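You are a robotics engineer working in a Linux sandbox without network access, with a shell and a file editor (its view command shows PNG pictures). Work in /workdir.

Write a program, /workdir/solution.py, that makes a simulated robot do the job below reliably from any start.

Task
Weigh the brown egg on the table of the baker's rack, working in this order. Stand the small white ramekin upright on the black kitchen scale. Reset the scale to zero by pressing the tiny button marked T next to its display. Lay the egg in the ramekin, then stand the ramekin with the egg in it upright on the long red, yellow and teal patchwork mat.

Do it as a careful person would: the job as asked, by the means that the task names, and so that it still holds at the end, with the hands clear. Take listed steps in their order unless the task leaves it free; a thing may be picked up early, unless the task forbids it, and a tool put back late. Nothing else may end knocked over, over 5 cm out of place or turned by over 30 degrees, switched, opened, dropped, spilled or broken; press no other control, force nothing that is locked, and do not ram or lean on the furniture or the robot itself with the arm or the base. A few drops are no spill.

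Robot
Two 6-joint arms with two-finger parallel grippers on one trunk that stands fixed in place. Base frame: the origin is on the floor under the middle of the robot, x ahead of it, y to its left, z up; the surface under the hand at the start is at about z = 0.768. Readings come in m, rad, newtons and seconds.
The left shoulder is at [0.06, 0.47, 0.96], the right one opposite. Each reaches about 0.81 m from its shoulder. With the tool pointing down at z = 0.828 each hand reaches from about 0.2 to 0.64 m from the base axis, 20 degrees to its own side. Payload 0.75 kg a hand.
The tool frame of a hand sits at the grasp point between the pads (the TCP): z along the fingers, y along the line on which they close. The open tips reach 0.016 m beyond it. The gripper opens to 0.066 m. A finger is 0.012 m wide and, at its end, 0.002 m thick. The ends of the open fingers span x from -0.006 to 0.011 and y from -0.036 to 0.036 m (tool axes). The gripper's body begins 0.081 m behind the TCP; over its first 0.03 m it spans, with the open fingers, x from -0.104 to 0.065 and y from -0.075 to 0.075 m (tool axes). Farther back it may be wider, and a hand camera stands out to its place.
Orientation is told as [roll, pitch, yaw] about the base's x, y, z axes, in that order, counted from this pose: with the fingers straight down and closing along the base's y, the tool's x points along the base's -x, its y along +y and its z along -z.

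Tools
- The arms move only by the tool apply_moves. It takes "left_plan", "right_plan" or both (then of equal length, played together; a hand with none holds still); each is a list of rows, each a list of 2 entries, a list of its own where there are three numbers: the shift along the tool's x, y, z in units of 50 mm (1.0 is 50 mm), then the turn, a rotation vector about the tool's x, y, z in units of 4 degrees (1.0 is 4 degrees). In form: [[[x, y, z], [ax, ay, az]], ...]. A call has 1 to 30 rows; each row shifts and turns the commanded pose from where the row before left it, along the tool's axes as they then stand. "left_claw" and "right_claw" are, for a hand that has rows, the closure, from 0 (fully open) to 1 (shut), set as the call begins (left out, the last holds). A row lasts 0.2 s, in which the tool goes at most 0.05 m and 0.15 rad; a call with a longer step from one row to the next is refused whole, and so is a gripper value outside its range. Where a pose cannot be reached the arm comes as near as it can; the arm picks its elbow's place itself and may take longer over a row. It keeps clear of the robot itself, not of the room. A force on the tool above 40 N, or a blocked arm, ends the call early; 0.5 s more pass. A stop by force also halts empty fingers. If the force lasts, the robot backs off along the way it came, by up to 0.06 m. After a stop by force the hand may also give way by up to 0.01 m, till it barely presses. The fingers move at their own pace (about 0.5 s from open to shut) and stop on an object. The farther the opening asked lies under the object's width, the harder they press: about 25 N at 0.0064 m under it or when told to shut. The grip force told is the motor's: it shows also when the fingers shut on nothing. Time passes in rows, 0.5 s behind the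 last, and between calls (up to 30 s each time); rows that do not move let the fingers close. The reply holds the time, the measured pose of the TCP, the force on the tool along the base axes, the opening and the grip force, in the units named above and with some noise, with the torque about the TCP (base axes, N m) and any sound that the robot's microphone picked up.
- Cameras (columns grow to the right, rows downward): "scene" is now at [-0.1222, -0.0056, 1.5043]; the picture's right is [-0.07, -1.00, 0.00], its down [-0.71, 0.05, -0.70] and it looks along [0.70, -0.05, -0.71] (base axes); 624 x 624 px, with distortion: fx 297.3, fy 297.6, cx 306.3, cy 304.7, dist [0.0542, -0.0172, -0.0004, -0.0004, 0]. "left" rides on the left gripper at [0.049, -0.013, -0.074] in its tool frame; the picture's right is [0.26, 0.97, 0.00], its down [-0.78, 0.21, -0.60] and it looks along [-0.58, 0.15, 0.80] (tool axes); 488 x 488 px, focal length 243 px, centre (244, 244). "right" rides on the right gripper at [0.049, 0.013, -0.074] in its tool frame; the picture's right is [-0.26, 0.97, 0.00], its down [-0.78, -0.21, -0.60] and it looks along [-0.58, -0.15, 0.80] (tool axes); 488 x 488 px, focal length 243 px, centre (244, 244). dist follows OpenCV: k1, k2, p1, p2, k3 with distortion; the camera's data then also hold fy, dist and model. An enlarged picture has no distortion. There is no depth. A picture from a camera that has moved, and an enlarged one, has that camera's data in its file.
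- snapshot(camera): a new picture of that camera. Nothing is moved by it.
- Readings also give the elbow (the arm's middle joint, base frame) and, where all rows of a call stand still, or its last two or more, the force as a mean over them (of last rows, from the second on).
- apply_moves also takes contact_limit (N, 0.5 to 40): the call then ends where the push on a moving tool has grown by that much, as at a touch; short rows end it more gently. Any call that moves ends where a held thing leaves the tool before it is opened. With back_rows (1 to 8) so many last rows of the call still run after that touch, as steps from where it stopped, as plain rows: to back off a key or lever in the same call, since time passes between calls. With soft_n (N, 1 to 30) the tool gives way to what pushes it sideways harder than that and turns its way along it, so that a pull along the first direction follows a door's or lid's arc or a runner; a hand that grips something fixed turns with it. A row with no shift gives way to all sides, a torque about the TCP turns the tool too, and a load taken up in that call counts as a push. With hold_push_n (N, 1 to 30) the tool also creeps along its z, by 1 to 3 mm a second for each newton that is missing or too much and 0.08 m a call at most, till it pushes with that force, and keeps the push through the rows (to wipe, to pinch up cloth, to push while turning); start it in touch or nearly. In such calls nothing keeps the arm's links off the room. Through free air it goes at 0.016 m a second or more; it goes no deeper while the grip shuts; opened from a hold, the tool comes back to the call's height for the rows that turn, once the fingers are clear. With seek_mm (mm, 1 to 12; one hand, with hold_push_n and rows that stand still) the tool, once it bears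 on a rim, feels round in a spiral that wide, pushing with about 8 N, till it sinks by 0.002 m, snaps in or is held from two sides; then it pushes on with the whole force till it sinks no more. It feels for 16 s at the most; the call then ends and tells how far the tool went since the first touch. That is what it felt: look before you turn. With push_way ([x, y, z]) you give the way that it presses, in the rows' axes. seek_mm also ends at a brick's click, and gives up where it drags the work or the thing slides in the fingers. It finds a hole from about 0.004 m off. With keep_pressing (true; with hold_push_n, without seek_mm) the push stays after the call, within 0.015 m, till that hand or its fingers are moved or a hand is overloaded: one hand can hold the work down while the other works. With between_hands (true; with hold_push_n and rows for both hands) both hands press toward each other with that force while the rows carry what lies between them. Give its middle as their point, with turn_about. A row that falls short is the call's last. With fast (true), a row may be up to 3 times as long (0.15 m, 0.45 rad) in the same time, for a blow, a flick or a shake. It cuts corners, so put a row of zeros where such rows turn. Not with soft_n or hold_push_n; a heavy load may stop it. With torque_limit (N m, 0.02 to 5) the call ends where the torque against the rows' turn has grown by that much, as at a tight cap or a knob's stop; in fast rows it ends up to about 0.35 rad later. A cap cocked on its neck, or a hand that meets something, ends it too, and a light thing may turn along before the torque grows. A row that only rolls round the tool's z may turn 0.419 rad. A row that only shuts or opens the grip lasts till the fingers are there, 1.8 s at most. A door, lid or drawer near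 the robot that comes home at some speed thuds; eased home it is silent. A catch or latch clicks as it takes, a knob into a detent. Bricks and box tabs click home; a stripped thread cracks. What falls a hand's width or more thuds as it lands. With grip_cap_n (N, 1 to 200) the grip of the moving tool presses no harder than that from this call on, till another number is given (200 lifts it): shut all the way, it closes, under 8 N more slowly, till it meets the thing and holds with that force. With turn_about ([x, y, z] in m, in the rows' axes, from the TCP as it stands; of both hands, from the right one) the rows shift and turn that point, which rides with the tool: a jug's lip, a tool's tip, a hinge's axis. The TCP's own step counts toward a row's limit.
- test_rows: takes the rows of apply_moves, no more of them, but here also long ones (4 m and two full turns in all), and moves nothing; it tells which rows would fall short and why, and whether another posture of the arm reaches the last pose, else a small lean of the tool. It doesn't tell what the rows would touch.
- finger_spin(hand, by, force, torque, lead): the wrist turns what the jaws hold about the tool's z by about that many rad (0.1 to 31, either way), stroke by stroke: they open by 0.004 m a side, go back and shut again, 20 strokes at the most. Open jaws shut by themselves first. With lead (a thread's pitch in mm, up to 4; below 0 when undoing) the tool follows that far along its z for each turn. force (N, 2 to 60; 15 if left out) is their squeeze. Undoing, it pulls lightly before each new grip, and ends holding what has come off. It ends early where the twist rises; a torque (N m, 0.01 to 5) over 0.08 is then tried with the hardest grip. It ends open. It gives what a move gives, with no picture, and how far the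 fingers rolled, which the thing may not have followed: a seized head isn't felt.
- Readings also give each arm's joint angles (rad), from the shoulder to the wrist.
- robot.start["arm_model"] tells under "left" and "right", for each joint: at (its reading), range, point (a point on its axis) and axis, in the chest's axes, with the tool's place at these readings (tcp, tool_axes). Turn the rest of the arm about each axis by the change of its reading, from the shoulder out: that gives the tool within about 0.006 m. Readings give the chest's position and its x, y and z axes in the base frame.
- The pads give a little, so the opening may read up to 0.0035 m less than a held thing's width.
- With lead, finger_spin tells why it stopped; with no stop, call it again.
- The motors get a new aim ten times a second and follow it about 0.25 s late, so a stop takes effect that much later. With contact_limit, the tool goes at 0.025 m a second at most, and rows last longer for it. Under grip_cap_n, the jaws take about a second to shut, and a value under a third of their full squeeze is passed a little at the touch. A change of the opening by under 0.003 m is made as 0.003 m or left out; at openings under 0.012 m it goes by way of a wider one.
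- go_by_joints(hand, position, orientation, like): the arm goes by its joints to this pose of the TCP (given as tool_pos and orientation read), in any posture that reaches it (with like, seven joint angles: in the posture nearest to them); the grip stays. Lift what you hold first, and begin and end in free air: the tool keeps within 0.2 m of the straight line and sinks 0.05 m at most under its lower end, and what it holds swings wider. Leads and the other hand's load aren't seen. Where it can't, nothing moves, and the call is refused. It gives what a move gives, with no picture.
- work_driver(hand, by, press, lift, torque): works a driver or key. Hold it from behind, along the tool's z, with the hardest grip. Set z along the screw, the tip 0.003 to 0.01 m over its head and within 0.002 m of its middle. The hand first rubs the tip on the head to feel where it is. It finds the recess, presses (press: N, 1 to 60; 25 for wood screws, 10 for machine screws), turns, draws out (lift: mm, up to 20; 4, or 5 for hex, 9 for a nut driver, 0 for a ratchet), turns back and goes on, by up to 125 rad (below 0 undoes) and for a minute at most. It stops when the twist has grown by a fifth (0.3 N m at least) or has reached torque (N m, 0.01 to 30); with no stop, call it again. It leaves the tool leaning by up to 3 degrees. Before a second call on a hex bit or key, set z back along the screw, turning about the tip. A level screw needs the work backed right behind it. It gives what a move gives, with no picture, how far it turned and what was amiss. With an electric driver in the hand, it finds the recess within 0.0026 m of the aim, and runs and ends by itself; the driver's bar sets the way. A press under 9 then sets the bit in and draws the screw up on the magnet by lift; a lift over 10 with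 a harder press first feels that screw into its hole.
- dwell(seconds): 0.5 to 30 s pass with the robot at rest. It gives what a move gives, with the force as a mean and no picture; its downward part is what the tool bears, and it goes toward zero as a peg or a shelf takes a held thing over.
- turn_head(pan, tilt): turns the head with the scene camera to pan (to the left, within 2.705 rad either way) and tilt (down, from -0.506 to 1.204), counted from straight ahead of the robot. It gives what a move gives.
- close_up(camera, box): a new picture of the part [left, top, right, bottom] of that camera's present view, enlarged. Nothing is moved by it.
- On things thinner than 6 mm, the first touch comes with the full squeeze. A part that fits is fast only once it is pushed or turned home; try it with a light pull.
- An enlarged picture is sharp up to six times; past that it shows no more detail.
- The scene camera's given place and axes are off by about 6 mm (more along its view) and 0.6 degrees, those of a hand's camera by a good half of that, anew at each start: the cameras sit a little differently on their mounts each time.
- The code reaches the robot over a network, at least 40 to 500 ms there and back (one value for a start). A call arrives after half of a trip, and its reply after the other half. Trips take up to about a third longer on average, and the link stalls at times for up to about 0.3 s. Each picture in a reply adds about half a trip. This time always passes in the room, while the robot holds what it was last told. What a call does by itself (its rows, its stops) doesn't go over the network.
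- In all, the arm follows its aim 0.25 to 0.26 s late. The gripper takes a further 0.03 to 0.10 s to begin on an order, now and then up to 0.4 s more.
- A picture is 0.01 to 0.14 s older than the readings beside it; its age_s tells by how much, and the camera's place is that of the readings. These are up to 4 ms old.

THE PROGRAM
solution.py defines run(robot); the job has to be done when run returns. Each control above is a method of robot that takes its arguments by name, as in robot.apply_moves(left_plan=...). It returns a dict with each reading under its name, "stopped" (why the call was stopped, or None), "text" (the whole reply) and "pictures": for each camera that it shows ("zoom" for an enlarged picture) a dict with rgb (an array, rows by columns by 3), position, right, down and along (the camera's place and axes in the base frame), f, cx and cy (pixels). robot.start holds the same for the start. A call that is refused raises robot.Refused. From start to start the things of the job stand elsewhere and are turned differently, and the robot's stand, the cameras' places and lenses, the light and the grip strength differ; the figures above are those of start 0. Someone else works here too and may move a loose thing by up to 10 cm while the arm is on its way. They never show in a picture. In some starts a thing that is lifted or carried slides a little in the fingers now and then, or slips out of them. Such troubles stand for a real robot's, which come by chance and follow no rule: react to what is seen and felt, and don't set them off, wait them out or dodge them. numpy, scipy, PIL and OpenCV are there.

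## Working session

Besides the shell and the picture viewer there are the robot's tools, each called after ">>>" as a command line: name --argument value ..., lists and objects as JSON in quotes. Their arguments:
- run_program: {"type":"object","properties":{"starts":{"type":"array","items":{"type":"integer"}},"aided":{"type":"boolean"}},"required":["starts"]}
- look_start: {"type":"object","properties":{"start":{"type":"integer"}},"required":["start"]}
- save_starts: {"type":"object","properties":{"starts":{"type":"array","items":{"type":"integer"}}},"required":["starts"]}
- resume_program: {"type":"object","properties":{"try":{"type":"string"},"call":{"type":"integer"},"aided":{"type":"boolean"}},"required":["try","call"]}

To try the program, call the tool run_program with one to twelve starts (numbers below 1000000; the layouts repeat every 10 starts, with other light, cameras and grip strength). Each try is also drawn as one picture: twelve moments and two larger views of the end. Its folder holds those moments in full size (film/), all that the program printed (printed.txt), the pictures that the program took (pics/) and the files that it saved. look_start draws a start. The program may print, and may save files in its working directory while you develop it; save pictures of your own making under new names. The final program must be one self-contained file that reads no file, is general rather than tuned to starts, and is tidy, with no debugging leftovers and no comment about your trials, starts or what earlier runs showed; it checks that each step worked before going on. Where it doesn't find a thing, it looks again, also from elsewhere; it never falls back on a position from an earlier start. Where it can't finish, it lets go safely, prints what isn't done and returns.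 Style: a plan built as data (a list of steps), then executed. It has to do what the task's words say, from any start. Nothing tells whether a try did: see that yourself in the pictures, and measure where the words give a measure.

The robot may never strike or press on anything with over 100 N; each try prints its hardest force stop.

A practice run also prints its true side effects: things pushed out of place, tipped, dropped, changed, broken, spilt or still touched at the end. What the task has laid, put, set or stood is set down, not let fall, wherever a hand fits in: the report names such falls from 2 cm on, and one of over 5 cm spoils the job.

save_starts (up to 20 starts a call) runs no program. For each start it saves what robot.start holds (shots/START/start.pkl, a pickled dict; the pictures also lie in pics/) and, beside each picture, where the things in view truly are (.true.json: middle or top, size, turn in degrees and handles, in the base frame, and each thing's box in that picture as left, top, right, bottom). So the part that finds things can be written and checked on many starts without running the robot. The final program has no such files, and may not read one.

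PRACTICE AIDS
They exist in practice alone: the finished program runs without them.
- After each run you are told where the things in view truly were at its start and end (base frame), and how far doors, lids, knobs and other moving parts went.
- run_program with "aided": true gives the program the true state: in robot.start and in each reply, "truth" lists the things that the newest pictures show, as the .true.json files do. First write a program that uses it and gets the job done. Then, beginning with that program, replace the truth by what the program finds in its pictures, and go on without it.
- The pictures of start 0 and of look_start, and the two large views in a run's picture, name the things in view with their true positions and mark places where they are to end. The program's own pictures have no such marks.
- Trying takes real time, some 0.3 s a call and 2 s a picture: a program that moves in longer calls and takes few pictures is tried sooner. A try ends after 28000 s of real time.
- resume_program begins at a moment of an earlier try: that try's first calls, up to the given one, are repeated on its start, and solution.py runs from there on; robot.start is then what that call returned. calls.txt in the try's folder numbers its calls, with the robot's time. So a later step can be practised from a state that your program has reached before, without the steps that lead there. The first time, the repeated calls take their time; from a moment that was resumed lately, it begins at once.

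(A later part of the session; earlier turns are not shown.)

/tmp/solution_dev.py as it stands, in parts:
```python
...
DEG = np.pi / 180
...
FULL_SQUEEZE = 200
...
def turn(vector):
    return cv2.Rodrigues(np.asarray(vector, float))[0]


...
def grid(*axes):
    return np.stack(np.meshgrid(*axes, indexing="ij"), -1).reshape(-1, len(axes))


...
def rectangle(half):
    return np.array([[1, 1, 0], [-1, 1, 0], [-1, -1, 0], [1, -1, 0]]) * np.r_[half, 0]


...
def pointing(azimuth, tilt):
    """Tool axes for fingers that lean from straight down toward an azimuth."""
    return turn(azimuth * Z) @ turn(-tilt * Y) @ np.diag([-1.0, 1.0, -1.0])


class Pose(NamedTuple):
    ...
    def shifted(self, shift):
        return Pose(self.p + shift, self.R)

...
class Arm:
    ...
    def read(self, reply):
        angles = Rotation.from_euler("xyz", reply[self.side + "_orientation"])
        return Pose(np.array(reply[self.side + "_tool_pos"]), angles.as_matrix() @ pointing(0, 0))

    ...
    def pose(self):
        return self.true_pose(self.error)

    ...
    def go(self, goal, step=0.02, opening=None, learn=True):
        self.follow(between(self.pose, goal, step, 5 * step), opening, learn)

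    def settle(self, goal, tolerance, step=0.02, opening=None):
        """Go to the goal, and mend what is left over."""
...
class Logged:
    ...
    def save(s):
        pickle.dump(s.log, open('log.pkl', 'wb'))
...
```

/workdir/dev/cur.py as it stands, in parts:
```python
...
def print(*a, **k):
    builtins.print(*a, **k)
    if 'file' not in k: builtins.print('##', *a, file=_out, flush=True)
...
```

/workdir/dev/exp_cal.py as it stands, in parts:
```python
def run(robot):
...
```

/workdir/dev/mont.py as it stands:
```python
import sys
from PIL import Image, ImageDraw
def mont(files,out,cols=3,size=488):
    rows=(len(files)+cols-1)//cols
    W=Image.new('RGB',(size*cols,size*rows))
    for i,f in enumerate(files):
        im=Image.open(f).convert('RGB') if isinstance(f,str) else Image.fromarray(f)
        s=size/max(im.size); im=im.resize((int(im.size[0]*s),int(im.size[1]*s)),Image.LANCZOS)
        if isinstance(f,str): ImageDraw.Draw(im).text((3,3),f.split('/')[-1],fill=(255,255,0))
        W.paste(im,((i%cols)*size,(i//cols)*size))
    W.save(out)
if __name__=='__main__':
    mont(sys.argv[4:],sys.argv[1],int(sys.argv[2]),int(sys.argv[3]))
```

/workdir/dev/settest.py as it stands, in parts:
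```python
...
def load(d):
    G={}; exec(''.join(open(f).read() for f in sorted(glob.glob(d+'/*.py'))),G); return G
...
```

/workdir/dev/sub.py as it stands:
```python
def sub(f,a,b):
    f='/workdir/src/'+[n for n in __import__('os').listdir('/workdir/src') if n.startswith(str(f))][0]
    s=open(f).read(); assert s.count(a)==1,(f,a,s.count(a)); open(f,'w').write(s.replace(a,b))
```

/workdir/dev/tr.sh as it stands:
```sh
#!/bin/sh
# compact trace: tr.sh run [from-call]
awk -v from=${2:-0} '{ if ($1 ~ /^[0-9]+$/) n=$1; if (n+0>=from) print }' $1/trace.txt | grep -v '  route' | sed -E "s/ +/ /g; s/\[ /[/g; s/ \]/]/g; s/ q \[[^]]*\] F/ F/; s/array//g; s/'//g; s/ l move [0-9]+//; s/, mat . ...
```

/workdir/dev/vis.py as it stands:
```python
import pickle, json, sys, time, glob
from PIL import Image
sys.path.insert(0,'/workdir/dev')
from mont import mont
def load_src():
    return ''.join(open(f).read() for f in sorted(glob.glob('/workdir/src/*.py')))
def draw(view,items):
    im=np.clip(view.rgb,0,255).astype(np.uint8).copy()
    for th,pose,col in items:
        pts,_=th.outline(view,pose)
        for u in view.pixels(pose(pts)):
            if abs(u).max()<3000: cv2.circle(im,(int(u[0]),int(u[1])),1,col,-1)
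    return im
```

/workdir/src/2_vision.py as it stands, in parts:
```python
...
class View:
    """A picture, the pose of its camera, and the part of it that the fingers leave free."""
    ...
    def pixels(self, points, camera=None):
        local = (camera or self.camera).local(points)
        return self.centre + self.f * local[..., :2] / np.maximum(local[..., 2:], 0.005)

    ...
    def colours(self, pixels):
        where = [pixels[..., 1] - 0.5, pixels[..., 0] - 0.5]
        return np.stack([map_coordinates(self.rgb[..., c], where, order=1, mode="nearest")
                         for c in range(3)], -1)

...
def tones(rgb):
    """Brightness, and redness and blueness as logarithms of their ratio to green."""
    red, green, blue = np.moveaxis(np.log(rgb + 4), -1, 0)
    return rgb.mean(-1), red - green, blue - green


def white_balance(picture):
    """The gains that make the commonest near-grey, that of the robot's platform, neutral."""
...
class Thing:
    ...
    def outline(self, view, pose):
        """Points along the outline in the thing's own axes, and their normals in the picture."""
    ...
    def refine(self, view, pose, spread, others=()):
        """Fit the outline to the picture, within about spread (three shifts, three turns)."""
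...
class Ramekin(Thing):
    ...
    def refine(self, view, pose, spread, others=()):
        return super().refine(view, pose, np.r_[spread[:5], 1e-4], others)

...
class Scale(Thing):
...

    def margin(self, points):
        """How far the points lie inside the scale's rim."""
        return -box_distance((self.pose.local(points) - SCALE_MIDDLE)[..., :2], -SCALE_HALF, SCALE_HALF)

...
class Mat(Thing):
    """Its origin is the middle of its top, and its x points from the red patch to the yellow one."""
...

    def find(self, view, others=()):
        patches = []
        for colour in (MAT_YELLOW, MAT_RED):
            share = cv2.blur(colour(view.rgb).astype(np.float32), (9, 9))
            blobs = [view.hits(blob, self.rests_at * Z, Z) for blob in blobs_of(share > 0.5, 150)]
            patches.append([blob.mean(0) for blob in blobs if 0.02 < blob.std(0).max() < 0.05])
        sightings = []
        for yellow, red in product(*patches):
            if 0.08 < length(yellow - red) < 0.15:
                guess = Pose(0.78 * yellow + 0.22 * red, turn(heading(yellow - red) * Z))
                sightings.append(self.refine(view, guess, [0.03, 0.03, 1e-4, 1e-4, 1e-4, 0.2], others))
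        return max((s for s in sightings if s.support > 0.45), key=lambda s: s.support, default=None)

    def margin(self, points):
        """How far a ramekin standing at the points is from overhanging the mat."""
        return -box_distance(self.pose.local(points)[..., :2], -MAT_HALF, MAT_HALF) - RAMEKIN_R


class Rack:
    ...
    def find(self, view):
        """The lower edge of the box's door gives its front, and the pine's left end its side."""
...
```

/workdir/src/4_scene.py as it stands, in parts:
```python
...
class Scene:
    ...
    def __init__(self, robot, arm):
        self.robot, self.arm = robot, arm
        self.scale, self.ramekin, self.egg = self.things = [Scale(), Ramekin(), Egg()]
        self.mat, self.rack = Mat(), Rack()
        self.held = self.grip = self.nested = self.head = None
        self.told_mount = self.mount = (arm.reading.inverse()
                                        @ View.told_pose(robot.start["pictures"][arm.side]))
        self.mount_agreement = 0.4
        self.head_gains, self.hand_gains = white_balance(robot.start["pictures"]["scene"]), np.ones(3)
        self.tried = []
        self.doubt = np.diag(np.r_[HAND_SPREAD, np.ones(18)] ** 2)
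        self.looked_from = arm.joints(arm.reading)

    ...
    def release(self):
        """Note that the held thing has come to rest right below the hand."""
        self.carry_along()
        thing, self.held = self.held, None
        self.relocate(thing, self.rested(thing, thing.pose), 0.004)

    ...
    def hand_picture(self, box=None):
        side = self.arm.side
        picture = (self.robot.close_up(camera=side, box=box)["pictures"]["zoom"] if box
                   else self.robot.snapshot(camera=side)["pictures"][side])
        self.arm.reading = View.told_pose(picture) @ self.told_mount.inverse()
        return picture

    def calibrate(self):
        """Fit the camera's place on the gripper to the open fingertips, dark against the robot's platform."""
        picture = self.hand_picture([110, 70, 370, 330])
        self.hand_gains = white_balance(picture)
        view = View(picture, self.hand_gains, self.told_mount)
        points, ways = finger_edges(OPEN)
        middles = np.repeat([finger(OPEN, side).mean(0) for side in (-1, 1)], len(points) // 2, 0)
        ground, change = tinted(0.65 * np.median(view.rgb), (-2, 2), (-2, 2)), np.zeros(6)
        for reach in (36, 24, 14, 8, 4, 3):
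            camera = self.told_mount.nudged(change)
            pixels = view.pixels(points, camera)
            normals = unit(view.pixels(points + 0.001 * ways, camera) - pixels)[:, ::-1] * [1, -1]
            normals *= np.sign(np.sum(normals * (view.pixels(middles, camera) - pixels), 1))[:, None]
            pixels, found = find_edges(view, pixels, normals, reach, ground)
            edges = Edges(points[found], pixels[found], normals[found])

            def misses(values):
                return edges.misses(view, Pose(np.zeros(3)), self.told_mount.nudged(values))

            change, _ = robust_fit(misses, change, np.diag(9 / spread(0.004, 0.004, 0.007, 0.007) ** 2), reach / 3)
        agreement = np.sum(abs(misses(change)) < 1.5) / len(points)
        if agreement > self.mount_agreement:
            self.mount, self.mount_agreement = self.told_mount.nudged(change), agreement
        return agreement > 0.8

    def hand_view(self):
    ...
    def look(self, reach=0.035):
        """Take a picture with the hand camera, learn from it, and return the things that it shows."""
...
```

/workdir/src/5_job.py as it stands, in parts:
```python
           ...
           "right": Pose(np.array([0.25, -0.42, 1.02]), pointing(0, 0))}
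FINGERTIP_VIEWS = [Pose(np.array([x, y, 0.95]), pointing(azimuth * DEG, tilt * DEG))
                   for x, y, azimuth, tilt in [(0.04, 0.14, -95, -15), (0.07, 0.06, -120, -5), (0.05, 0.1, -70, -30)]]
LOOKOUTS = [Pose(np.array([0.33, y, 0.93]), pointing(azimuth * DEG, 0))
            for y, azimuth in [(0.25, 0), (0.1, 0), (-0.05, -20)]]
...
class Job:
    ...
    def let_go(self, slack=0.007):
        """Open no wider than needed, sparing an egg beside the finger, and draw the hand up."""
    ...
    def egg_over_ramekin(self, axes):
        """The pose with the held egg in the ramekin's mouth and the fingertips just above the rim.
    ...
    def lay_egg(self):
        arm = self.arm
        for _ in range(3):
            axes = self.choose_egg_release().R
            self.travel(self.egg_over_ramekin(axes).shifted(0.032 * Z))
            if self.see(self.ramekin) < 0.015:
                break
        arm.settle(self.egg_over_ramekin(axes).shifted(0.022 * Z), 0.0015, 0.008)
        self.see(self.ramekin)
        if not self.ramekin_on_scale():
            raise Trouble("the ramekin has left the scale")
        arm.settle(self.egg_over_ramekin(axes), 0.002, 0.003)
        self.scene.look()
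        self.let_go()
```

View /tmp/m.png

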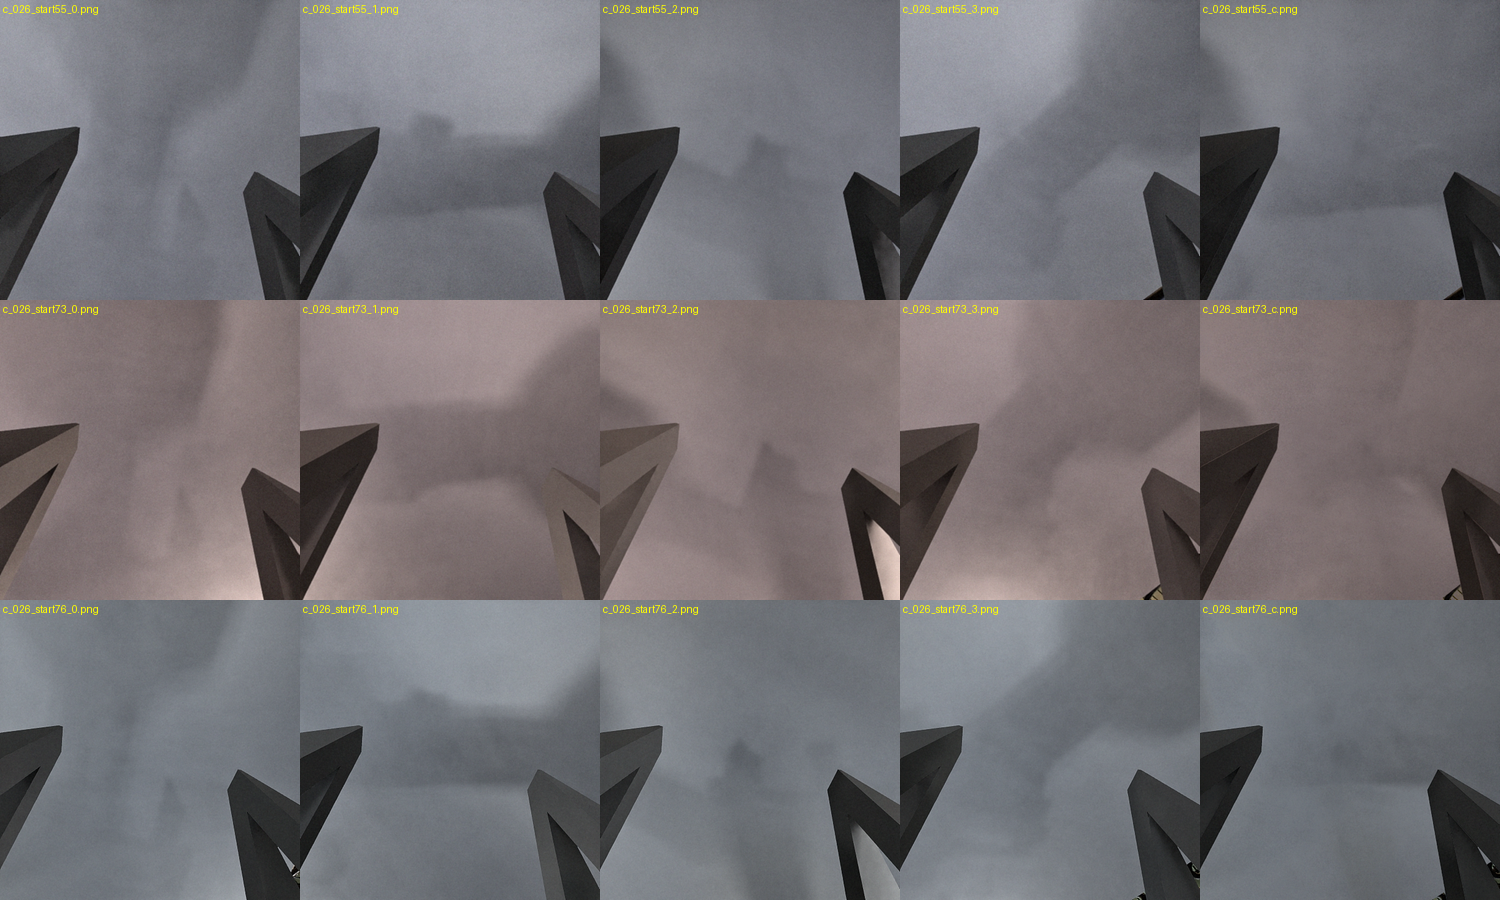

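```bash
cd /workdir; cat > t.py <<'EOF'
exec(open('dev/sub.py').read())
sub(4,'''        self.mount_agreement = 0.4
''','''        self.mount_agreement, self.darkest = 0.4, np.inf
''')
sub(4,'''        """Fit the camera's place on the gripper to the open fingertips, dark against the robot's platform."""
        picture = self.hand_picture([110, 70, 370, 330])
        self.hand_gains = white_balance(picture)
        view = View(picture, self.hand_gains, self.told_mount)
''','''        """Fit the camera's place on the gripper to the open fingertips, dark against the robot's platform.

        A lit face can be as light as the platform, so each pixel counts at its darkest so far.
        """
        picture = self.hand_picture([110, 70, 370, 330])
        self.hand_gains = white_balance(picture)
        view = View(picture, self.hand_gains, self.told_mount)
        view.rgb = self.darkest = np.minimum(self.darkest, 120 * view.rgb / np.median(view.rgb))
''')
sub(4,'return agreement > 0.8\n','return agreement > 0.94\n')
sub(5,'''FINGERTIP_VIEWS = [Pose(np.array([x, y, 0.95]), pointing(azimuth * DEG, tilt * DEG))
                   for x, y, azimuth, tilt in [(0.04, 0.14, -95, -15), (0.07, 0.06, -120, -5), (0.05, 0.1, -70, -30)]]
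''','''FINGERTIP_VIEWS = [Pose(np.array([0.02, 0.16, 0.95]) - 0.03 * turn(azimuth * Z) @ X, pointing(azimuth, -15 * DEG))
                   for azimuth in np.array([-95, -15, -175, -55]) * DEG]
''')
sub(5,'''        arm.settle(self.egg_over_ramekin(axes), 0.002, 0.003)
        self.scene.look()
        self.let_go()
''','''        arm.settle(self.egg_over_ramekin(axes), 0.002, 0.003)
        self.scene.look()
        self.let_egg_go()

    def let_egg_go(self):
        """Open a little, rise, and open wider. Fingers that can't are wedged in the ramekin, and try again."""
        arm = self.arm
        low, opening = arm.pose, arm.opening + 0.007
        self.scene.release()
        for _ in range(4):
            arm.go(low, opening=opening, learn=False)
            arm.go(low.shifted(0.014 * Z), 0.005)
            arm.go(arm.pose, opening=opening + 0.01, learn=False)
            if arm.opening > opening + 0.008:
                break
            opening = min(arm.opening, opening) - 0.004
            arm.go(low, 0.004, learn=False)
        arm.squeeze = FULL_SQUEEZE
        arm.go(low.shifted(0.03 * Z), 0.006)
''')
EOF
python3 t.py; cat > t.py <<'EOF'
import sys,glob
exec(open('/workdir/dev/vis.py').read()); exec(load_src())
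ims=[]
for RUN in ['runs/025_start64']+sorted(glob.glob('runs/026*'))[:5]:
    L=pickle.load(open(RUN+'/log.pkl','rb'))
    r=[r for n,k,r in L if n=='close_up' and k['camera']=='scene'][0]
    v=View(r['pictures']['zoom'],white_balance(L[0][2]['pictures']['scene']))
    f=f'/tmp/h_{RUN[5:]}.png'; Image.fromarray(np.clip(v.rgb,0,255).astype(np.uint8)[150:520]).save(f); ims.append(f)
import subprocess; subprocess.run(['python3','/workdir/dev/mont.py','/tmp/m.png','3','600']+ims)
EOF
python3 t.py; cat dev/headtest.py; cat dev/settest.py | head -50
```

```text
exec(open('/workdir/dev/vis.py').read()); exec(load_src())
np.set_printoptions(suppress=True,linewidth=200,precision=0)
import hashlib
for run in sys.argv[1:]:
    L=pickle.load(open(run+'/log.pkl','rb'))
    class R: start=L[0][2]
    sc=Scene(R,Arm(R,'left')); done=set()
    for i,(n,k,r) in enumerate(L):
        if n!='close_up' or k['camera']!='scene': continue
        z=624/(k['box'][2]-k['box'][0]); v=View(r['pictures']['zoom'],sc.head_gains)
        T={t['name']:t for t in r.get('truth',[])}
        if z<2:
            if not sc.mat.pose: sc.find_furniture(v,[sc.mat,sc.rack]); print(run,sc.head_gains*100,'mat',sc.mat.pose and sc.mat.pose.p*1000,'rack',sc.rack.pose and sc.rack.pose.p*1000)
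        elif z<4 and 'kitchen scale' in T:
            key=str([T[n]['centre'] for n in('ramekin','hen egg') if n in T])
            if key in done: continue
            done.add(key); out=[]
            for t in sc.things: t.pose=None
            sc.nested=None
            for t,n,off in zip(sc.things,('kitchen scale','ramekin','hen egg'),([.0865,0,-.009],[0,0,.017],[0,0,0])):
                t0=time.process_time(); s=sc.search(t,v); dt=time.process_time()-t0
                out.append(f"{t.name} "+(f"{(t.pose.p+off-T[n]['centre'])*1000 if n in T else 'FALSE'} s{s.support:.2f} l{t.pose.lean/DEG:.0f}" if s else 'MISS' if n in T else '-')+f" {dt:.1f}s")
            print('  ',i,*out,'nested' if sc.nested else '')
import sys
exec(open('/workdir/dev/vis.py').read())
import numpy as np
def load(d):
    G={}; exec(''.join(open(f).read() for f in sorted(glob.glob(d+'/*.py'))),G); return G
def setup(G,r):
    P=G['Pose']; v=G['View'](r['pic'],P(*r['camera'])); v.free=np.unpackbits(r['free'])[:v.free.size].reshape(v.free.shape)
    T={t.name:t for t in (G['Scale'](),G['Ramekin'](),G['Egg']())}
    for n,p in r['things'].items(): T[n].pose=P(*p)
    return v,T
TN={'egg':'hen egg','ramekin':'ramekin','scale':'kitchen scale'}
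```

View /tmp/m.png

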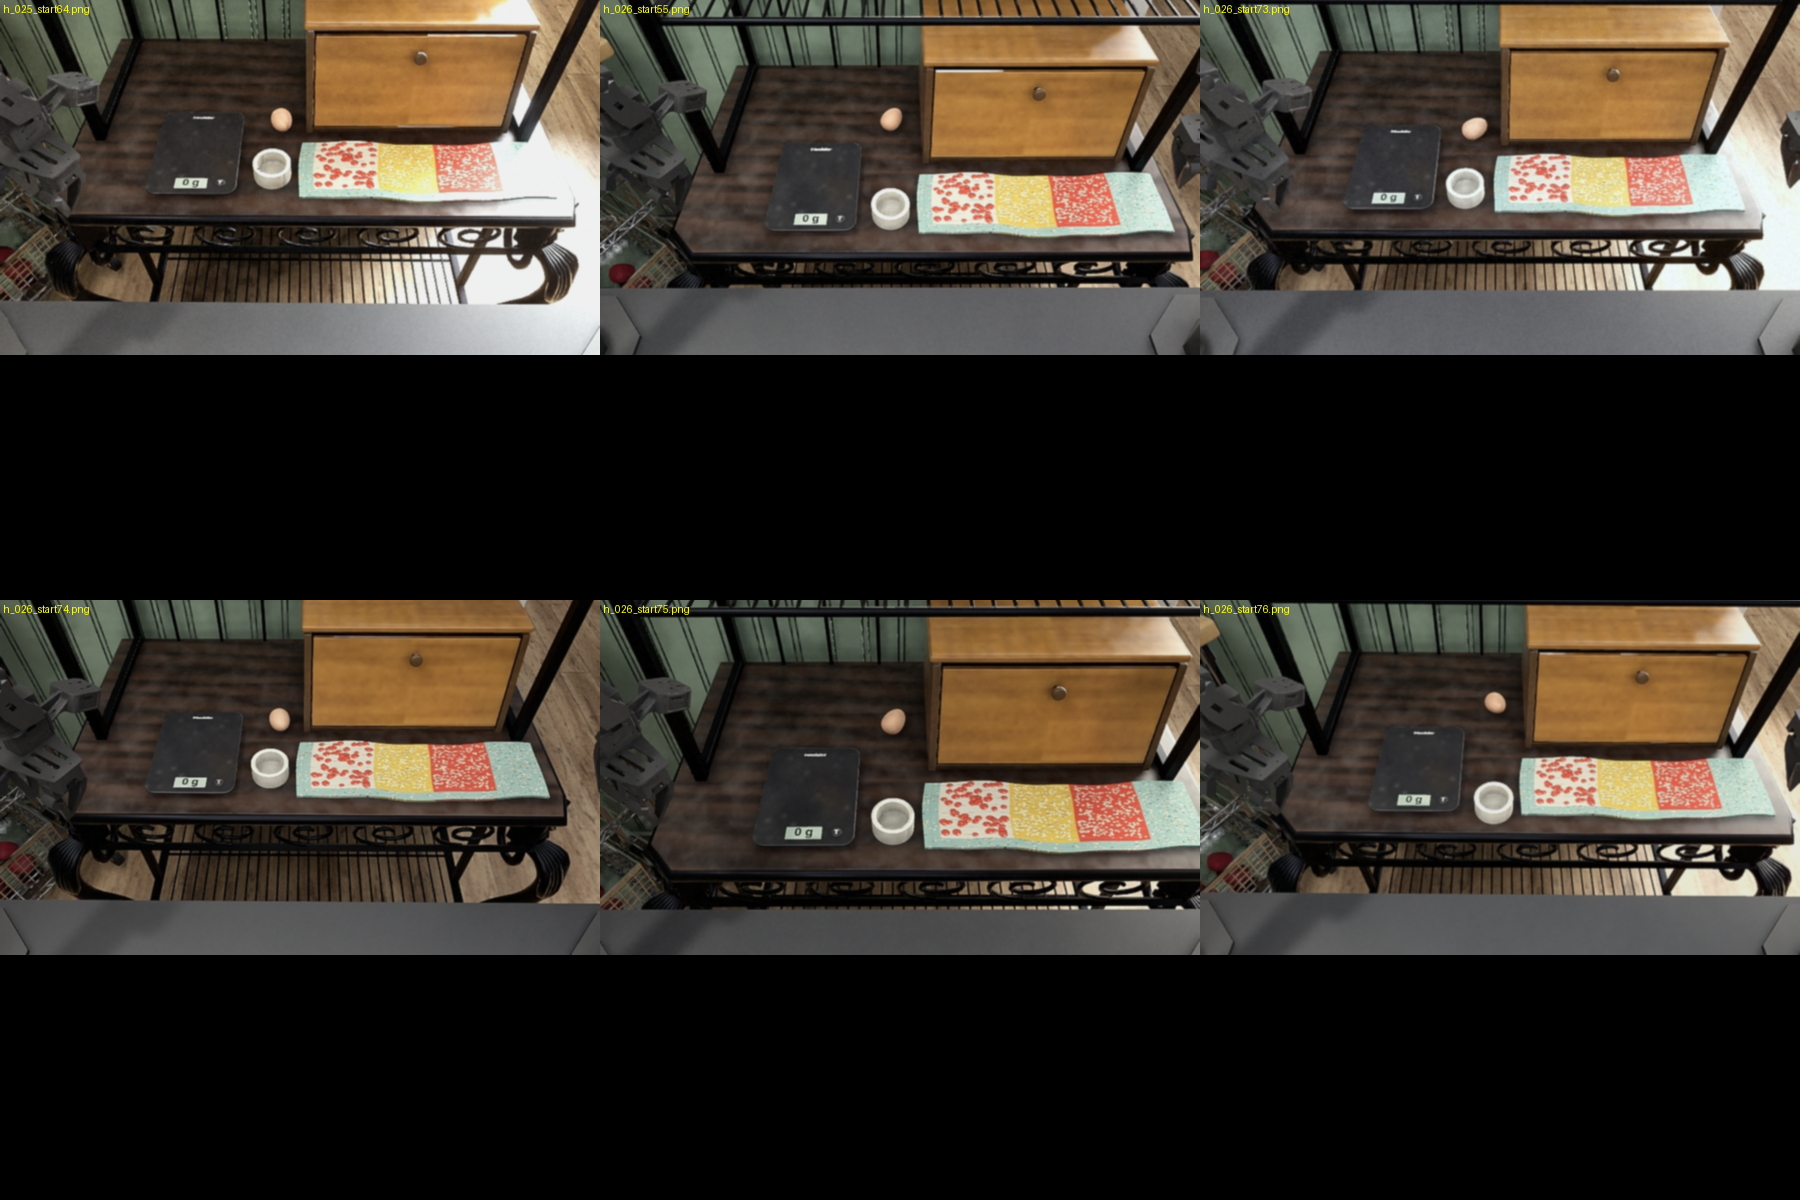

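```bash
cd /workdir; cat > t.py <<'EOF'
import sys,glob
exec(open('/workdir/dev/vis.py').read()); exec(load_src())
np.set_printoptions(precision=2,suppress=True,linewidth=220)
acc=[]
xs,ys=np.arange(-0.26,0.26,0.002),np.arange(-0.09,0.09,0.002)
for RUN in sorted(glob.glob('runs/026*')):
    L=pickle.load(open(RUN+'/log.pkl','rb'))
    r=[r for n,k,r in L if n=='close_up' and k['camera']=='scene'][0]
    v=View(r['pictures']['zoom'],white_balance(L[0][2]['pictures']['scene']))
    s=Mat().find(v); print(RUN,s.pose.p,s.pose.yaw/DEG,s.support)
    pts=s.pose(np.c_[grid(xs,ys),np.zeros(len(xs)*len(ys))])
    acc.append(v.colours(v.pixels(pts)).reshape(len(xs),len(ys),3))
m=np.mean(acc,0)
Image.fromarray(np.clip(m,0,255).astype(np.uint8).transpose(1,0,2)).resize((1040,360)).save('/tmp/m.png')
b,r,bl=tones(m[:,25:65].mean(1))
for i in range(0,len(xs),5): print(round(xs[i],3),round(float(b[i])),round(float(r[i]),2),round(float(bl[i]),2),end=' | ')
print()
b,r,bl=tones(m[125:160].mean(0))
for i in range(0,len(ys),3): print(round(ys[i],3),round(float(b[i])),round(float(r[i]),2),round(float(bl[i]),2),end=' | ')
EOF
python3 t.py
```

```text
runs/026_start55 [ 0.39 -0.28  0.78] 90.38996735854424 0.7228475273571431
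runs/026_start73 [ 0.45 -0.23  0.78] 92.26179458279366 0.6269719613678726
runs/026_start74 [ 0.48 -0.23  0.78] 89.4339033552918 0.7924270376188162
runs/026_start75 [ 0.38 -0.28  0.78] 89.50486540999945 0.7423130582535395
runs/026_start76 [ 0.43 -0.28  0.78] 89.88435856010892 0.7409014680053179
runs/026_start77 [ 0.44 -0.18  0.78] 92.89430668640729 0.5234944390431094
runs/026_start78 [ 0.48 -0.23  0.78] 91.16696862784677 0.7123373482578661
runs/026_start79 [ 0.48 -0.22  0.78] 89.89964384937548 0.8242169361035183
-0.26 164 0.02 -0.03 | -0.25 166 0.02 -0.03 | -0.24 189 -0.06 -0.04 | -0.23 212 -0.09 -0.04 | -0.22 211 -0.09 -0.05 | -0.21 207 -0.09 -0.06 | -0.2 203 -0.1 -0.06 | -0.19 200 -0.11 -0.06 | -0.18 199 -0.11 -0.06 | -0.17 199 -0.12 -0.05 | -0.16 201 -0.1 -0.06 | -0.15 191 -0.01 -0.07 | -0.14 154 0.5 -0.15 | -0.13 158 0.47 -0.15 | -0.12 162 0.42 -0.14 | -0.11 158 0.46 -0.15 | -0.1 155 0.48 -0.15 | -0.09 155 0.47 -0.15 | -0.08 156 0.46 -0.15 | -0.07 154 0.48 -0.15 | -0.06 154 0.47 -0.15 | -0.05 164 0.37 -0.14 | -0.04 156 0.45 -0.15 | -0.03 151 0.45 -0.27 | -0.02 175 0.16 -0.49 | -0.01 185 0.09 -0.46 | 0.0 187 0.08 -0.43 | 0.01 182 0.1 -0.47 | 0.02 184 0.09 -0.45 | 0.03 184 0.09 -0.45 | 0.04 183 0.09 -0.47 | 0.05 185 0.09 -0.45 | 0.06 190 0.08 -0.38 | 0.07 185 0.09 -0.43 | 0.08 186 0.09 -0.43 | 0.09 194 0.1 -0.2 | 0.1 184 0.19 -0.1 | 0.11 181 0.22 -0.1 | 0.12 172 0.28 -0.11 | 0.13 170 0.3 -0.12 | 0.14 181 0.23 -0.1 | 0.15 181 0.23 -0.1 | 0.16 196 0.13 -0.09 | 0.17 185 0.2 -0.1 | 0.18 174 0.27 -0.11 | 0.19 184 0.2 -0.1 | 0.2 187 0.18 -0.1 | 0.21 195 0.07 -0.08 | 0.22 188 -0.11 -0.06 | 0.23 187 -0.13 -0.06 | 0.24 140 -0.09 -0.07 | 0.25 53 0.14 -0.11 | 
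-0.09 35 0.32 -0.22 | -0.084 34 0.32 -0.22 | -0.078 35 0.32 -0.24 | -0.072 42 0.31 -0.45 | -0.066 119 0.14 -0.47 | -0.06 155 0.11 -0.47 | -0.054 177 0.1 -0.49 | -0.048 182 0.1 -0.46 | -0.042 180 0.1 -0.47 | -0.036 180 0.1 -0.49 | -0.03 179 0.1 -0.48 | -0.024 184 0.09 -0.45 | -0.018 183 0.1 -0.46 | -0.012 182 0.1 -0.46 | -0.006 184 0.09 -0.46 | 0.0 185 0.09 -0.44 | 0.006 185 0.09 -0.43 | 0.012 186 0.09 -0.45 | 0.018 185 0.09 -0.44 | 0.024 187 0.08 -0.44 | 0.03 186 0.09 -0.44 | 0.036 190 0.07 -0.39 | 0.042 190 0.08 -0.42 | 0.048 187 0.08 -0.46 | 0.054 186 0.07 -0.44 | 0.06 189 -0.05 -0.21 | 0.066 192 -0.1 -0.11 | 0.072 185 -0.1 -0.09 | 0.078 123 -0.03 -0.14 | 0.084 89 0.06 -0.12 | 
```

View /tmp/m.png

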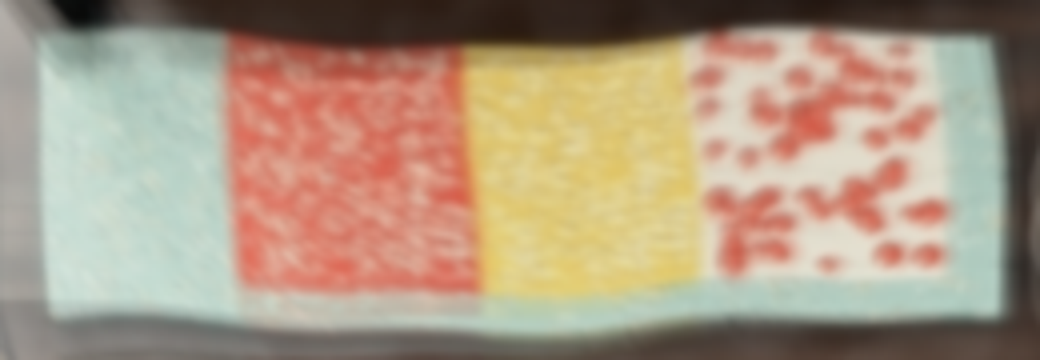

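```bash
cd /workdir; cat > t.py <<'EOF'
exec(open('dev/sub.py').read())
s=open('src/2_vision.py').read()
a=s.index('    def find(self, view, others=()):\n        patches'); b=s.index('    def margin(self, points):\n        """How far a ramekin')
new='''    cell = 0.01

    def pattern(self):
        """Its colours on a grid: teal, with a red, a yellow and a dotted patch, on the dark table."""
        cells = np.full((52, 18, 3), (60, 45, 38), np.float32)
        cells[2:50, 2:16] = 180, 202, 190
        cells[11:23, 2:15] = 215, 132, 113
        cells[23:35, 2:15] = 222, 202, 128
        cells[35:47, 2:15] = 215, 172, 155
        return cells

    def find(self, view):
        """Match the pattern to the table as seen from above, at each heading; then fit the outline."""
        def traits(rgb):
            bright, red, blue = tones(rgb)
            return np.dstack([0.15 * np.log(bright + 4), red, blue]).astype(np.float32)

        pattern, matches = traits(self.pattern()), []
        steps = np.arange(-0.6, 0.6, self.cell / 2) + self.cell / 4
        plane = np.c_[grid(steps, steps), np.zeros(len(steps) ** 2)]
        for yaw in np.arange(0, 180, 7.5) * DEG:
            frame = Pose(np.array([0.5, 0, self.rests_at]), turn(yaw * Z))
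            where = view.pixels(frame(plane)).reshape(len(steps), -1, 2).astype(np.float32) - 0.5
            above = cv2.remap(view.rgb, where, None, cv2.INTER_LINEAR, borderValue=(100, 100, 100))
            above = traits(cv2.resize(above, None, fx=0.5, fy=0.5, interpolation=cv2.INTER_AREA))
            for way in (1, -1):
                scores = cv2.matchTemplate(above, pattern[::way, ::way].copy(), cv2.TM_CCOEFF_NORMED)
                middle = np.unravel_index(scores.argmax(), scores.shape) + np.array(pattern.shape[:2]) / 2
                matches.append((scores.max(), frame @ Pose(np.r_[self.cell * middle - 0.6, 0], np.diag([way, way, 1]))))
        score, pose = max(matches, key=lambda match: match[0])
        self.matches = matches
        return self.refine(view, pose, [0.005, 0.005, 1e-4, 1e-4, 1e-4, 0.03]) if score > 0.55 else None

'''
s=s[:a].rstrip('\n')+'\n'+new+s[b:]
open('src/2_vision.py','w').write(s)
EOF
cp src/2_vision.py /tmp/2_vision_old.py; python3 t.py; cat > dev/mattest.py <<'EOF'
import sys,glob
exec(open('/workdir/dev/vis.py').read()); exec(load_src())
np.set_printoptions(precision=0,suppress=True,linewidth=220)
for RUN in sys.argv[1:]:
    L=pickle.load(open(RUN+'/log.pkl','rb'))
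    rs=[r for n,k,r in L if n=='close_up' and k['camera']=='scene' and k['box'][2]-k['box'][0]>300]
    out=[]
    for r,gl in ((rs[0],0),(rs[-1],0),(rs[0],150),(rs[0],-1)):
        pic=dict(r['pictures']['zoom']); T=[t for t in r['truth'] if 'mat' in t['name']]
        if gl>0:
            u,w=np.meshgrid(np.arange(624),np.arange(624)); pic['rgb']=np.minimum(pic['rgb']+gl*np.exp(-((u-470)**2+(w-330)**2)/2/130**2)[...,None],255)
        v=View(pic,white_balance(L[0][2]['pictures']['scene']))
        if gl<0:
            c=np.array(T[0]['centre']); px=v.pixels(c+rectangle([0.085,0.26])).astype(np.int32); cv2.fillConvexPoly(v.rgb,px,(55,42,36))
        m=Mat(); t0=time.process_time(); s=m.find(v); dt=time.process_time()-t0
        best=max(m.matches,key=lambda a:a[0])
        out.append(f"{best[0]:.2f} "+(f"{(s.pose.p-T[0]['centre'])[:2]*1000} {s.pose.yaw/DEG:.1f} s{s.support:.2f} d{(s.pose.p-best[1].p)[:2]*1000}" if s else 'none'))
    print(RUN[5:],' | '.join(out),f'{dt:.1f}s')
EOF
python3 dev/mattest.py runs/026* runs/025* runs/024* runs/018*
```

```text
026_start55 0.80 [ 8. -0.] 90.4 s0.72 d[-1. -3.] | 0.80 [ 8. -0.] 90.4 s0.72 d[-1. -3.] | 0.40 none | 0.38 none 0.2s
026_start73 0.78 [10.  4.] 90.7 s0.73 d[1. 1.] | 0.78 [10.  4.] 90.7 s0.73 d[1. 1.] | 0.41 none | 0.39 none 0.2s
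026_start74 0.84 [-5. -0.] 89.4 s0.80 d[-4. -3.] | 0.84 [-5. -0.] 89.4 s0.80 d[-4. -3.] | 0.38 none | 0.37 none 0.2s
026_start75 0.81 [-5.  4.] 89.5 s0.74 d[-4.  1.] | 0.81 [-5.  4.] 89.5 s0.74 d[-4.  1.] | 0.47 none | 0.40 none 0.3s
026_start76 0.78 [ 1. -3.] 89.8 s0.73 d[ 2. -6.] | 0.78 [ 1. -3.] 89.8 s0.73 d[ 2. -6.] | 0.39 none | 0.37 none 0.3s
026_start77 0.76 [-3.  0.] 89.7 s0.71 d[-2. -3.] | 0.76 [-3.  0.] 89.7 s0.71 d[-2. -3.] | 0.41 none | 0.40 none 0.3s
026_start78 0.77 [2. 6.] 91.1 s0.71 d[-7. -6.] | 0.77 [2. 6.] 91.1 s0.71 d[-7. -6.] | 0.37 none | 0.36 none 0.3s
026_start79 0.82 [1. 8.] 89.7 s0.83 d[ 2. -4.] | 0.82 [1. 8.] 89.7 s0.83 d[ 2. -4.] | 0.38 none | 0.34 none 0.3s
025_start63 0.79 [ -4. -16.] 89.4 s0.72 d[-3.  1.] | 0.80 [ -3. -17.] 89.5 s0.73 d[-2.  1.] | 0.44 none | 0.37 none 0.3s
025_start64 0.67 [-4. -4.] 89.3 s0.72 d[-3.  3.] | 0.67 [-4. -4.] 89.3 s0.72 d[-3.  3.] | 0.38 none | 0.37 none 0.3s
025_start68 0.77 [14.  7.] 90.9 s0.71 d[-5.  5.] | 0.77 [13.  8.] 90.9 s0.71 d[-6.  6.] | 0.41 none | 0.35 none 0.3s
025_start69 0.83 [ 7. 14.] 89.8 s0.83 d[-2.  1.] | 0.83 [ 7. 14.] 89.9 s0.83 d[-2.  1.] | 0.43 none | 0.37 none 0.3s
025_start70 0.80 [-5.  9.] 90.1 s0.83 d[-4. -4.] | 0.82 [-5.  9.] 90.1 s0.82 d[-4. -4.] | 0.39 none | 0.38 none 0.3s
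025_start71 0.78 [-1.  4.] 89.1 s0.76 d[0. 1.] | 0.79 [-1.  4.] 89.2 s0.75 d[0. 1.] | 0.37 none | 0.37 none 0.3s
025_start72 0.82 [-2. -4.] 90.0 s0.73 d[-1. -7.] | 0.83 [-2. -4.] 90.0 s0.72 d[-1. -7.] | 0.38 none | 0.35 none 0.2s
025_start73 0.78 [10.  3.] 90.9 s0.74 d[ 1. -0.] | 0.79 [10.  4.] 90.8 s0.74 d[1. 1.] | 0.40 none | 0.37 none 0.3s
024_start55 0.81 [ 7. -0.] 90.2 s0.73 d[-2. -3.] | 0.82 [ 7. -1.] 90.1 s0.74 d[-2. -4.] | 0.40 none | 0.38 none 0.2s
024_start60 0.76 [  3. -17.] 91.4 s0.64 d[-6.  0.] | 0.77 [  3. -17.] 91.4 s0.66 d[-6. -0.] | 0.38 none | 0.37 none 0.2s
024_start61 0.83 [-4. -9.] 89.3 s0.80 d[-3. -2.] | 0.83 [-4. -9.] 89.3 s0.80 d[-3. -2.] | 0.45 none | 0.39 none 0.3s
024_start62 0.80 [-13.  -6.] 90.2 s0.78 d[-2. -9.] | 0.81 [-13.  -6.] 90.2 s0.79 d[-2. -9.] | 0.39 none | 0.39 none 0.3s
024_start66 0.81 [-5.  5.] 89.8 s0.72 d[-4.  2.] | 0.82 [-5.  5.] 89.9 s0.72 d[-4.  2.] | 0.38 none | 0.38 none 0.2s
024_start67 0.84 [ 5. -8.] 90.0 s0.75 d[-4. -1.] | 0.85 [ 5. -7.] 90.0 s0.74 d[-4.  0.] | 0.41 none | 0.37 none 0.2s
018_start50 0.78 [1. 0.] 90.1 s0.77 d[ 2. -2.] | 0.80 [1. 0.] 90.1 s0.77 d[ 2. -2.] | 0.38 none | 0.36 none 0.3s
018_start53 0.79 [  3. -11.] 89.8 s0.72 d[-6. -3.] | 0.79 [  3. -11.] 89.8 s0.72 d[-6. -3.] | 0.40 none | 0.38 none 0.3s
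018_start54 0.84 [ 7. -8.] 89.6 s0.75 d[-2. -1.] | 0.85 [ 7. -8.] 89.8 s0.76 d[-2. -1.] | 0.37 none | 0.38 none 0.3s
018_start55 0.80 [ 8. -0.] 90.4 s0.73 d[-1. -3.] | 0.81 [ 8. -0.] 90.4 s0.73 d[-1. -3.] | 0.40 none | 0.38 none 0.3s
018_start56 0.77 [ 2. 16.] 89.7 s0.79 d[-7.  3.] | 0.78 [ 3. 16.] 89.8 s0.79 d[-6.  3.] | 0.39 none | 0.38 none 0.3s
018_start59 0.83 [-15.  -7.] 89.7 s0.83 d[-4.  1.] | 0.83 [-16.  -7.] 89.6 s0.83 d[-5.  1.] | 0.40 none | 0.37 none 0.3s
```

```bash
cd /workdir; sed -i '/self.matches = matches/d; s/if score > 0.55 else None/if score > 0.5 else None/' src/2_vision.py; grep -h "filled" runs/0[12]*/trace.txt | awk '{print $2, $3}' | sort -k2 -n | awk '{printf "%s ", $2}' | fold -w 200 | tail -8; echo; grep -l "filled True 0.\(0\|10\|11\)" runs/0*/trace.txt; dev/tr.sh runs/025_start73 104 130 | grep -E "filled|survey|##" | head -40
```

```text
001 0.001 0.001 0.001 0.001 0.001 0.001 0.001 0.001 0.001 0.002 0.002 0.002 0.002 0.002 0.003 0.003 0.003 0.003 0.003 0.003 0.003 0.003 0.003 0.004 0.004 0.004 0.004 0.004 0.004 0.005 0.005 0.005 0.00
5 0.005 0.005 0.005 0.005 0.005 0.005 0.005 0.005 0.005 0.006 0.006 0.006 0.006 0.006 0.006 0.006 0.006 0.006 0.006 0.006 0.007 0.007 0.007 0.007 0.007 0.007 0.007 0.007 0.007 0.007 0.007 0.007 0.007 
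0.007 0.007 0.007 0.007 0.007 0.007 0.007 0.008 0.008 0.008 0.008 0.008 0.008 0.008 0.008 0.008 0.008 0.008 0.008 0.008 0.008 0.008 0.008 0.008 0.008 0.008 0.008 0.008 0.008 0.008 0.008 0.008 0.008 0.
008 0.008 0.009 0.009 0.009 0.009 0.009 0.009 0.009 0.009 0.009 0.009 0.009 0.009 0.009 0.009 0.009 0.009 0.009 0.01 0.01 0.01 0.01 0.01 0.01 0.01 0.01 0.01 0.01 0.01 0.01 0.01 0.01 0.011 0.011 0.011 
0.011 0.011 0.011 0.011 0.011 0.011 0.011 0.012 0.012 0.012 0.012 0.013 0.013 0.013 0.015 0.015 0.017 0.017 0.017 0.086 0.103 0.103 0.118 0.134 0.136 0.137 0.142 0.142 0.144 0.145 0.145 0.145 0.148 0.
148 0.148 0.148 0.149 0.149 0.149 0.149 0.149 0.149 0.15 0.15 0.151 0.151 0.152 0.154 0.155 0.156 0.156 0.157 0.157 0.158 0.158 0.159 0.159 0.16 0.16 0.16 0.16 0.161 0.161 0.161 0.162 0.163 0.164 0.16
5 0.166 0.167 0.167 0.169 0.169 0.17 0.171 0.172 0.173 0.173 0.173 0.174 0.175 0.179 0.182 0.183 0.183 0.184 0.185 0.186 0.186 0.186 0.188 0.188 0.189 0.19 0.192 0.193 0.194 0.198 0.2 0.2 0.2 0.202 0.
202 0.206 
runs/014_start45/trace.txt
runs/024_start67/trace.txt
runs/025_start73/trace.txt
104 survey 1.5s [scale [394.5 212.6 788.] y0 t0, ramekin [344.4 416.6 775.7] y0 t9, egg [345.3 421.6 807.3] y-22 t47
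## Next: stand the ramekin on the scale
## Trouble: the left arm stopped: stopped in row 6 (left hand): the force on the tool passed its limit at 48 N (the readings are f
 filled True 0.086
117 survey 0.7s [scale [394.5 212.6 788.] y0 t0, ramekin [341.2 418.5 774.6] y0 t1, egg [341.2 418.2 806.6] y-11 t49
## Next: stand the ramekin on the scale
 filled True 0.103
136 survey 1.4s [scale [394.5 212.6 788.] y0 t0, ramekin [494.7 218.5 788.] y-90 t0, egg [494.7 218.5 820.] y-102 t48
## Next: stand the ramekin with the egg on the mat
 filled True 0.137
157 survey 0.8s [scale [394.5 212.6 788.] y0 t0, ramekin [444.4 -58.5 775.] y-108 t0, egg [444.4 -58.5 807.] y-120 t48
## All steps are done.
```

```bash
cd /workdir; cat > t.py <<'EOF'
import sys,glob
exec(open('/workdir/dev/vis.py').read()); exec(load_src())
ims=[]
for RUN,calls in (('runs/025_start73',(117,136,157)),('runs/024_start67',None)):
    L=pickle.load(open(RUN+'/log.pkl','rb'))
    if not calls:
        tr=open(RUN+'/trace.txt').read().split('\n'); calls=[int(tr[i+1].split()[0]) for i,l in enumerate(tr) if 'filled True' in l][:3]
    for c in calls:
        r=L[c][2]; print(RUN,c,L[c][1],[(t['name'],t['centre']) for t in r['truth'] if 'egg' in t['name'] or 'ram' in t['name']])
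        f=f'/tmp/h_{RUN[5:]}_{c}.png'; Image.fromarray(np.asarray(r['pictures']['zoom']['rgb'],np.uint8)).save(f); ims.append(f)
import subprocess; subprocess.run(['python3','/workdir/dev/mont.py','/tmp/m.png','3','400']+ims)
EOF
python3 t.py
```

```text
runs/025_start73 117 {'camera': 'scene', 'box': [127, 291, 231, 395]} [('ramekin', [0.33, 0.415, 0.787]), ('hen egg', [-6.339, 343.434, -59.993])]
runs/025_start73 136 {'camera': 'scene', 'box': [194, 253, 298, 357]} [('ramekin', [0.483, 0.215, 0.805]), ('hen egg', [-6.339, 343.434, -59.993])]
runs/025_start73 157 {'camera': 'scene', 'box': [271, 267, 375, 371]} [('ramekin', [0.431, -0.058, 0.793]), ('hen egg', [-6.339, 343.434, -59.993])]
runs/024_start67 123 {'camera': 'scene', 'box': [189, 253, 293, 357]} [('ramekin', [0.491, 0.26, 0.805]), ('hen egg', [0.494, 0.258, 0.821])]
runs/024_start67 145 {'camera': 'scene', 'box': [260, 268, 364, 372]} [('ramekin', [0.426, -0.012, 0.793]), ('hen egg', [0.43, -0.013, 0.809])]
```

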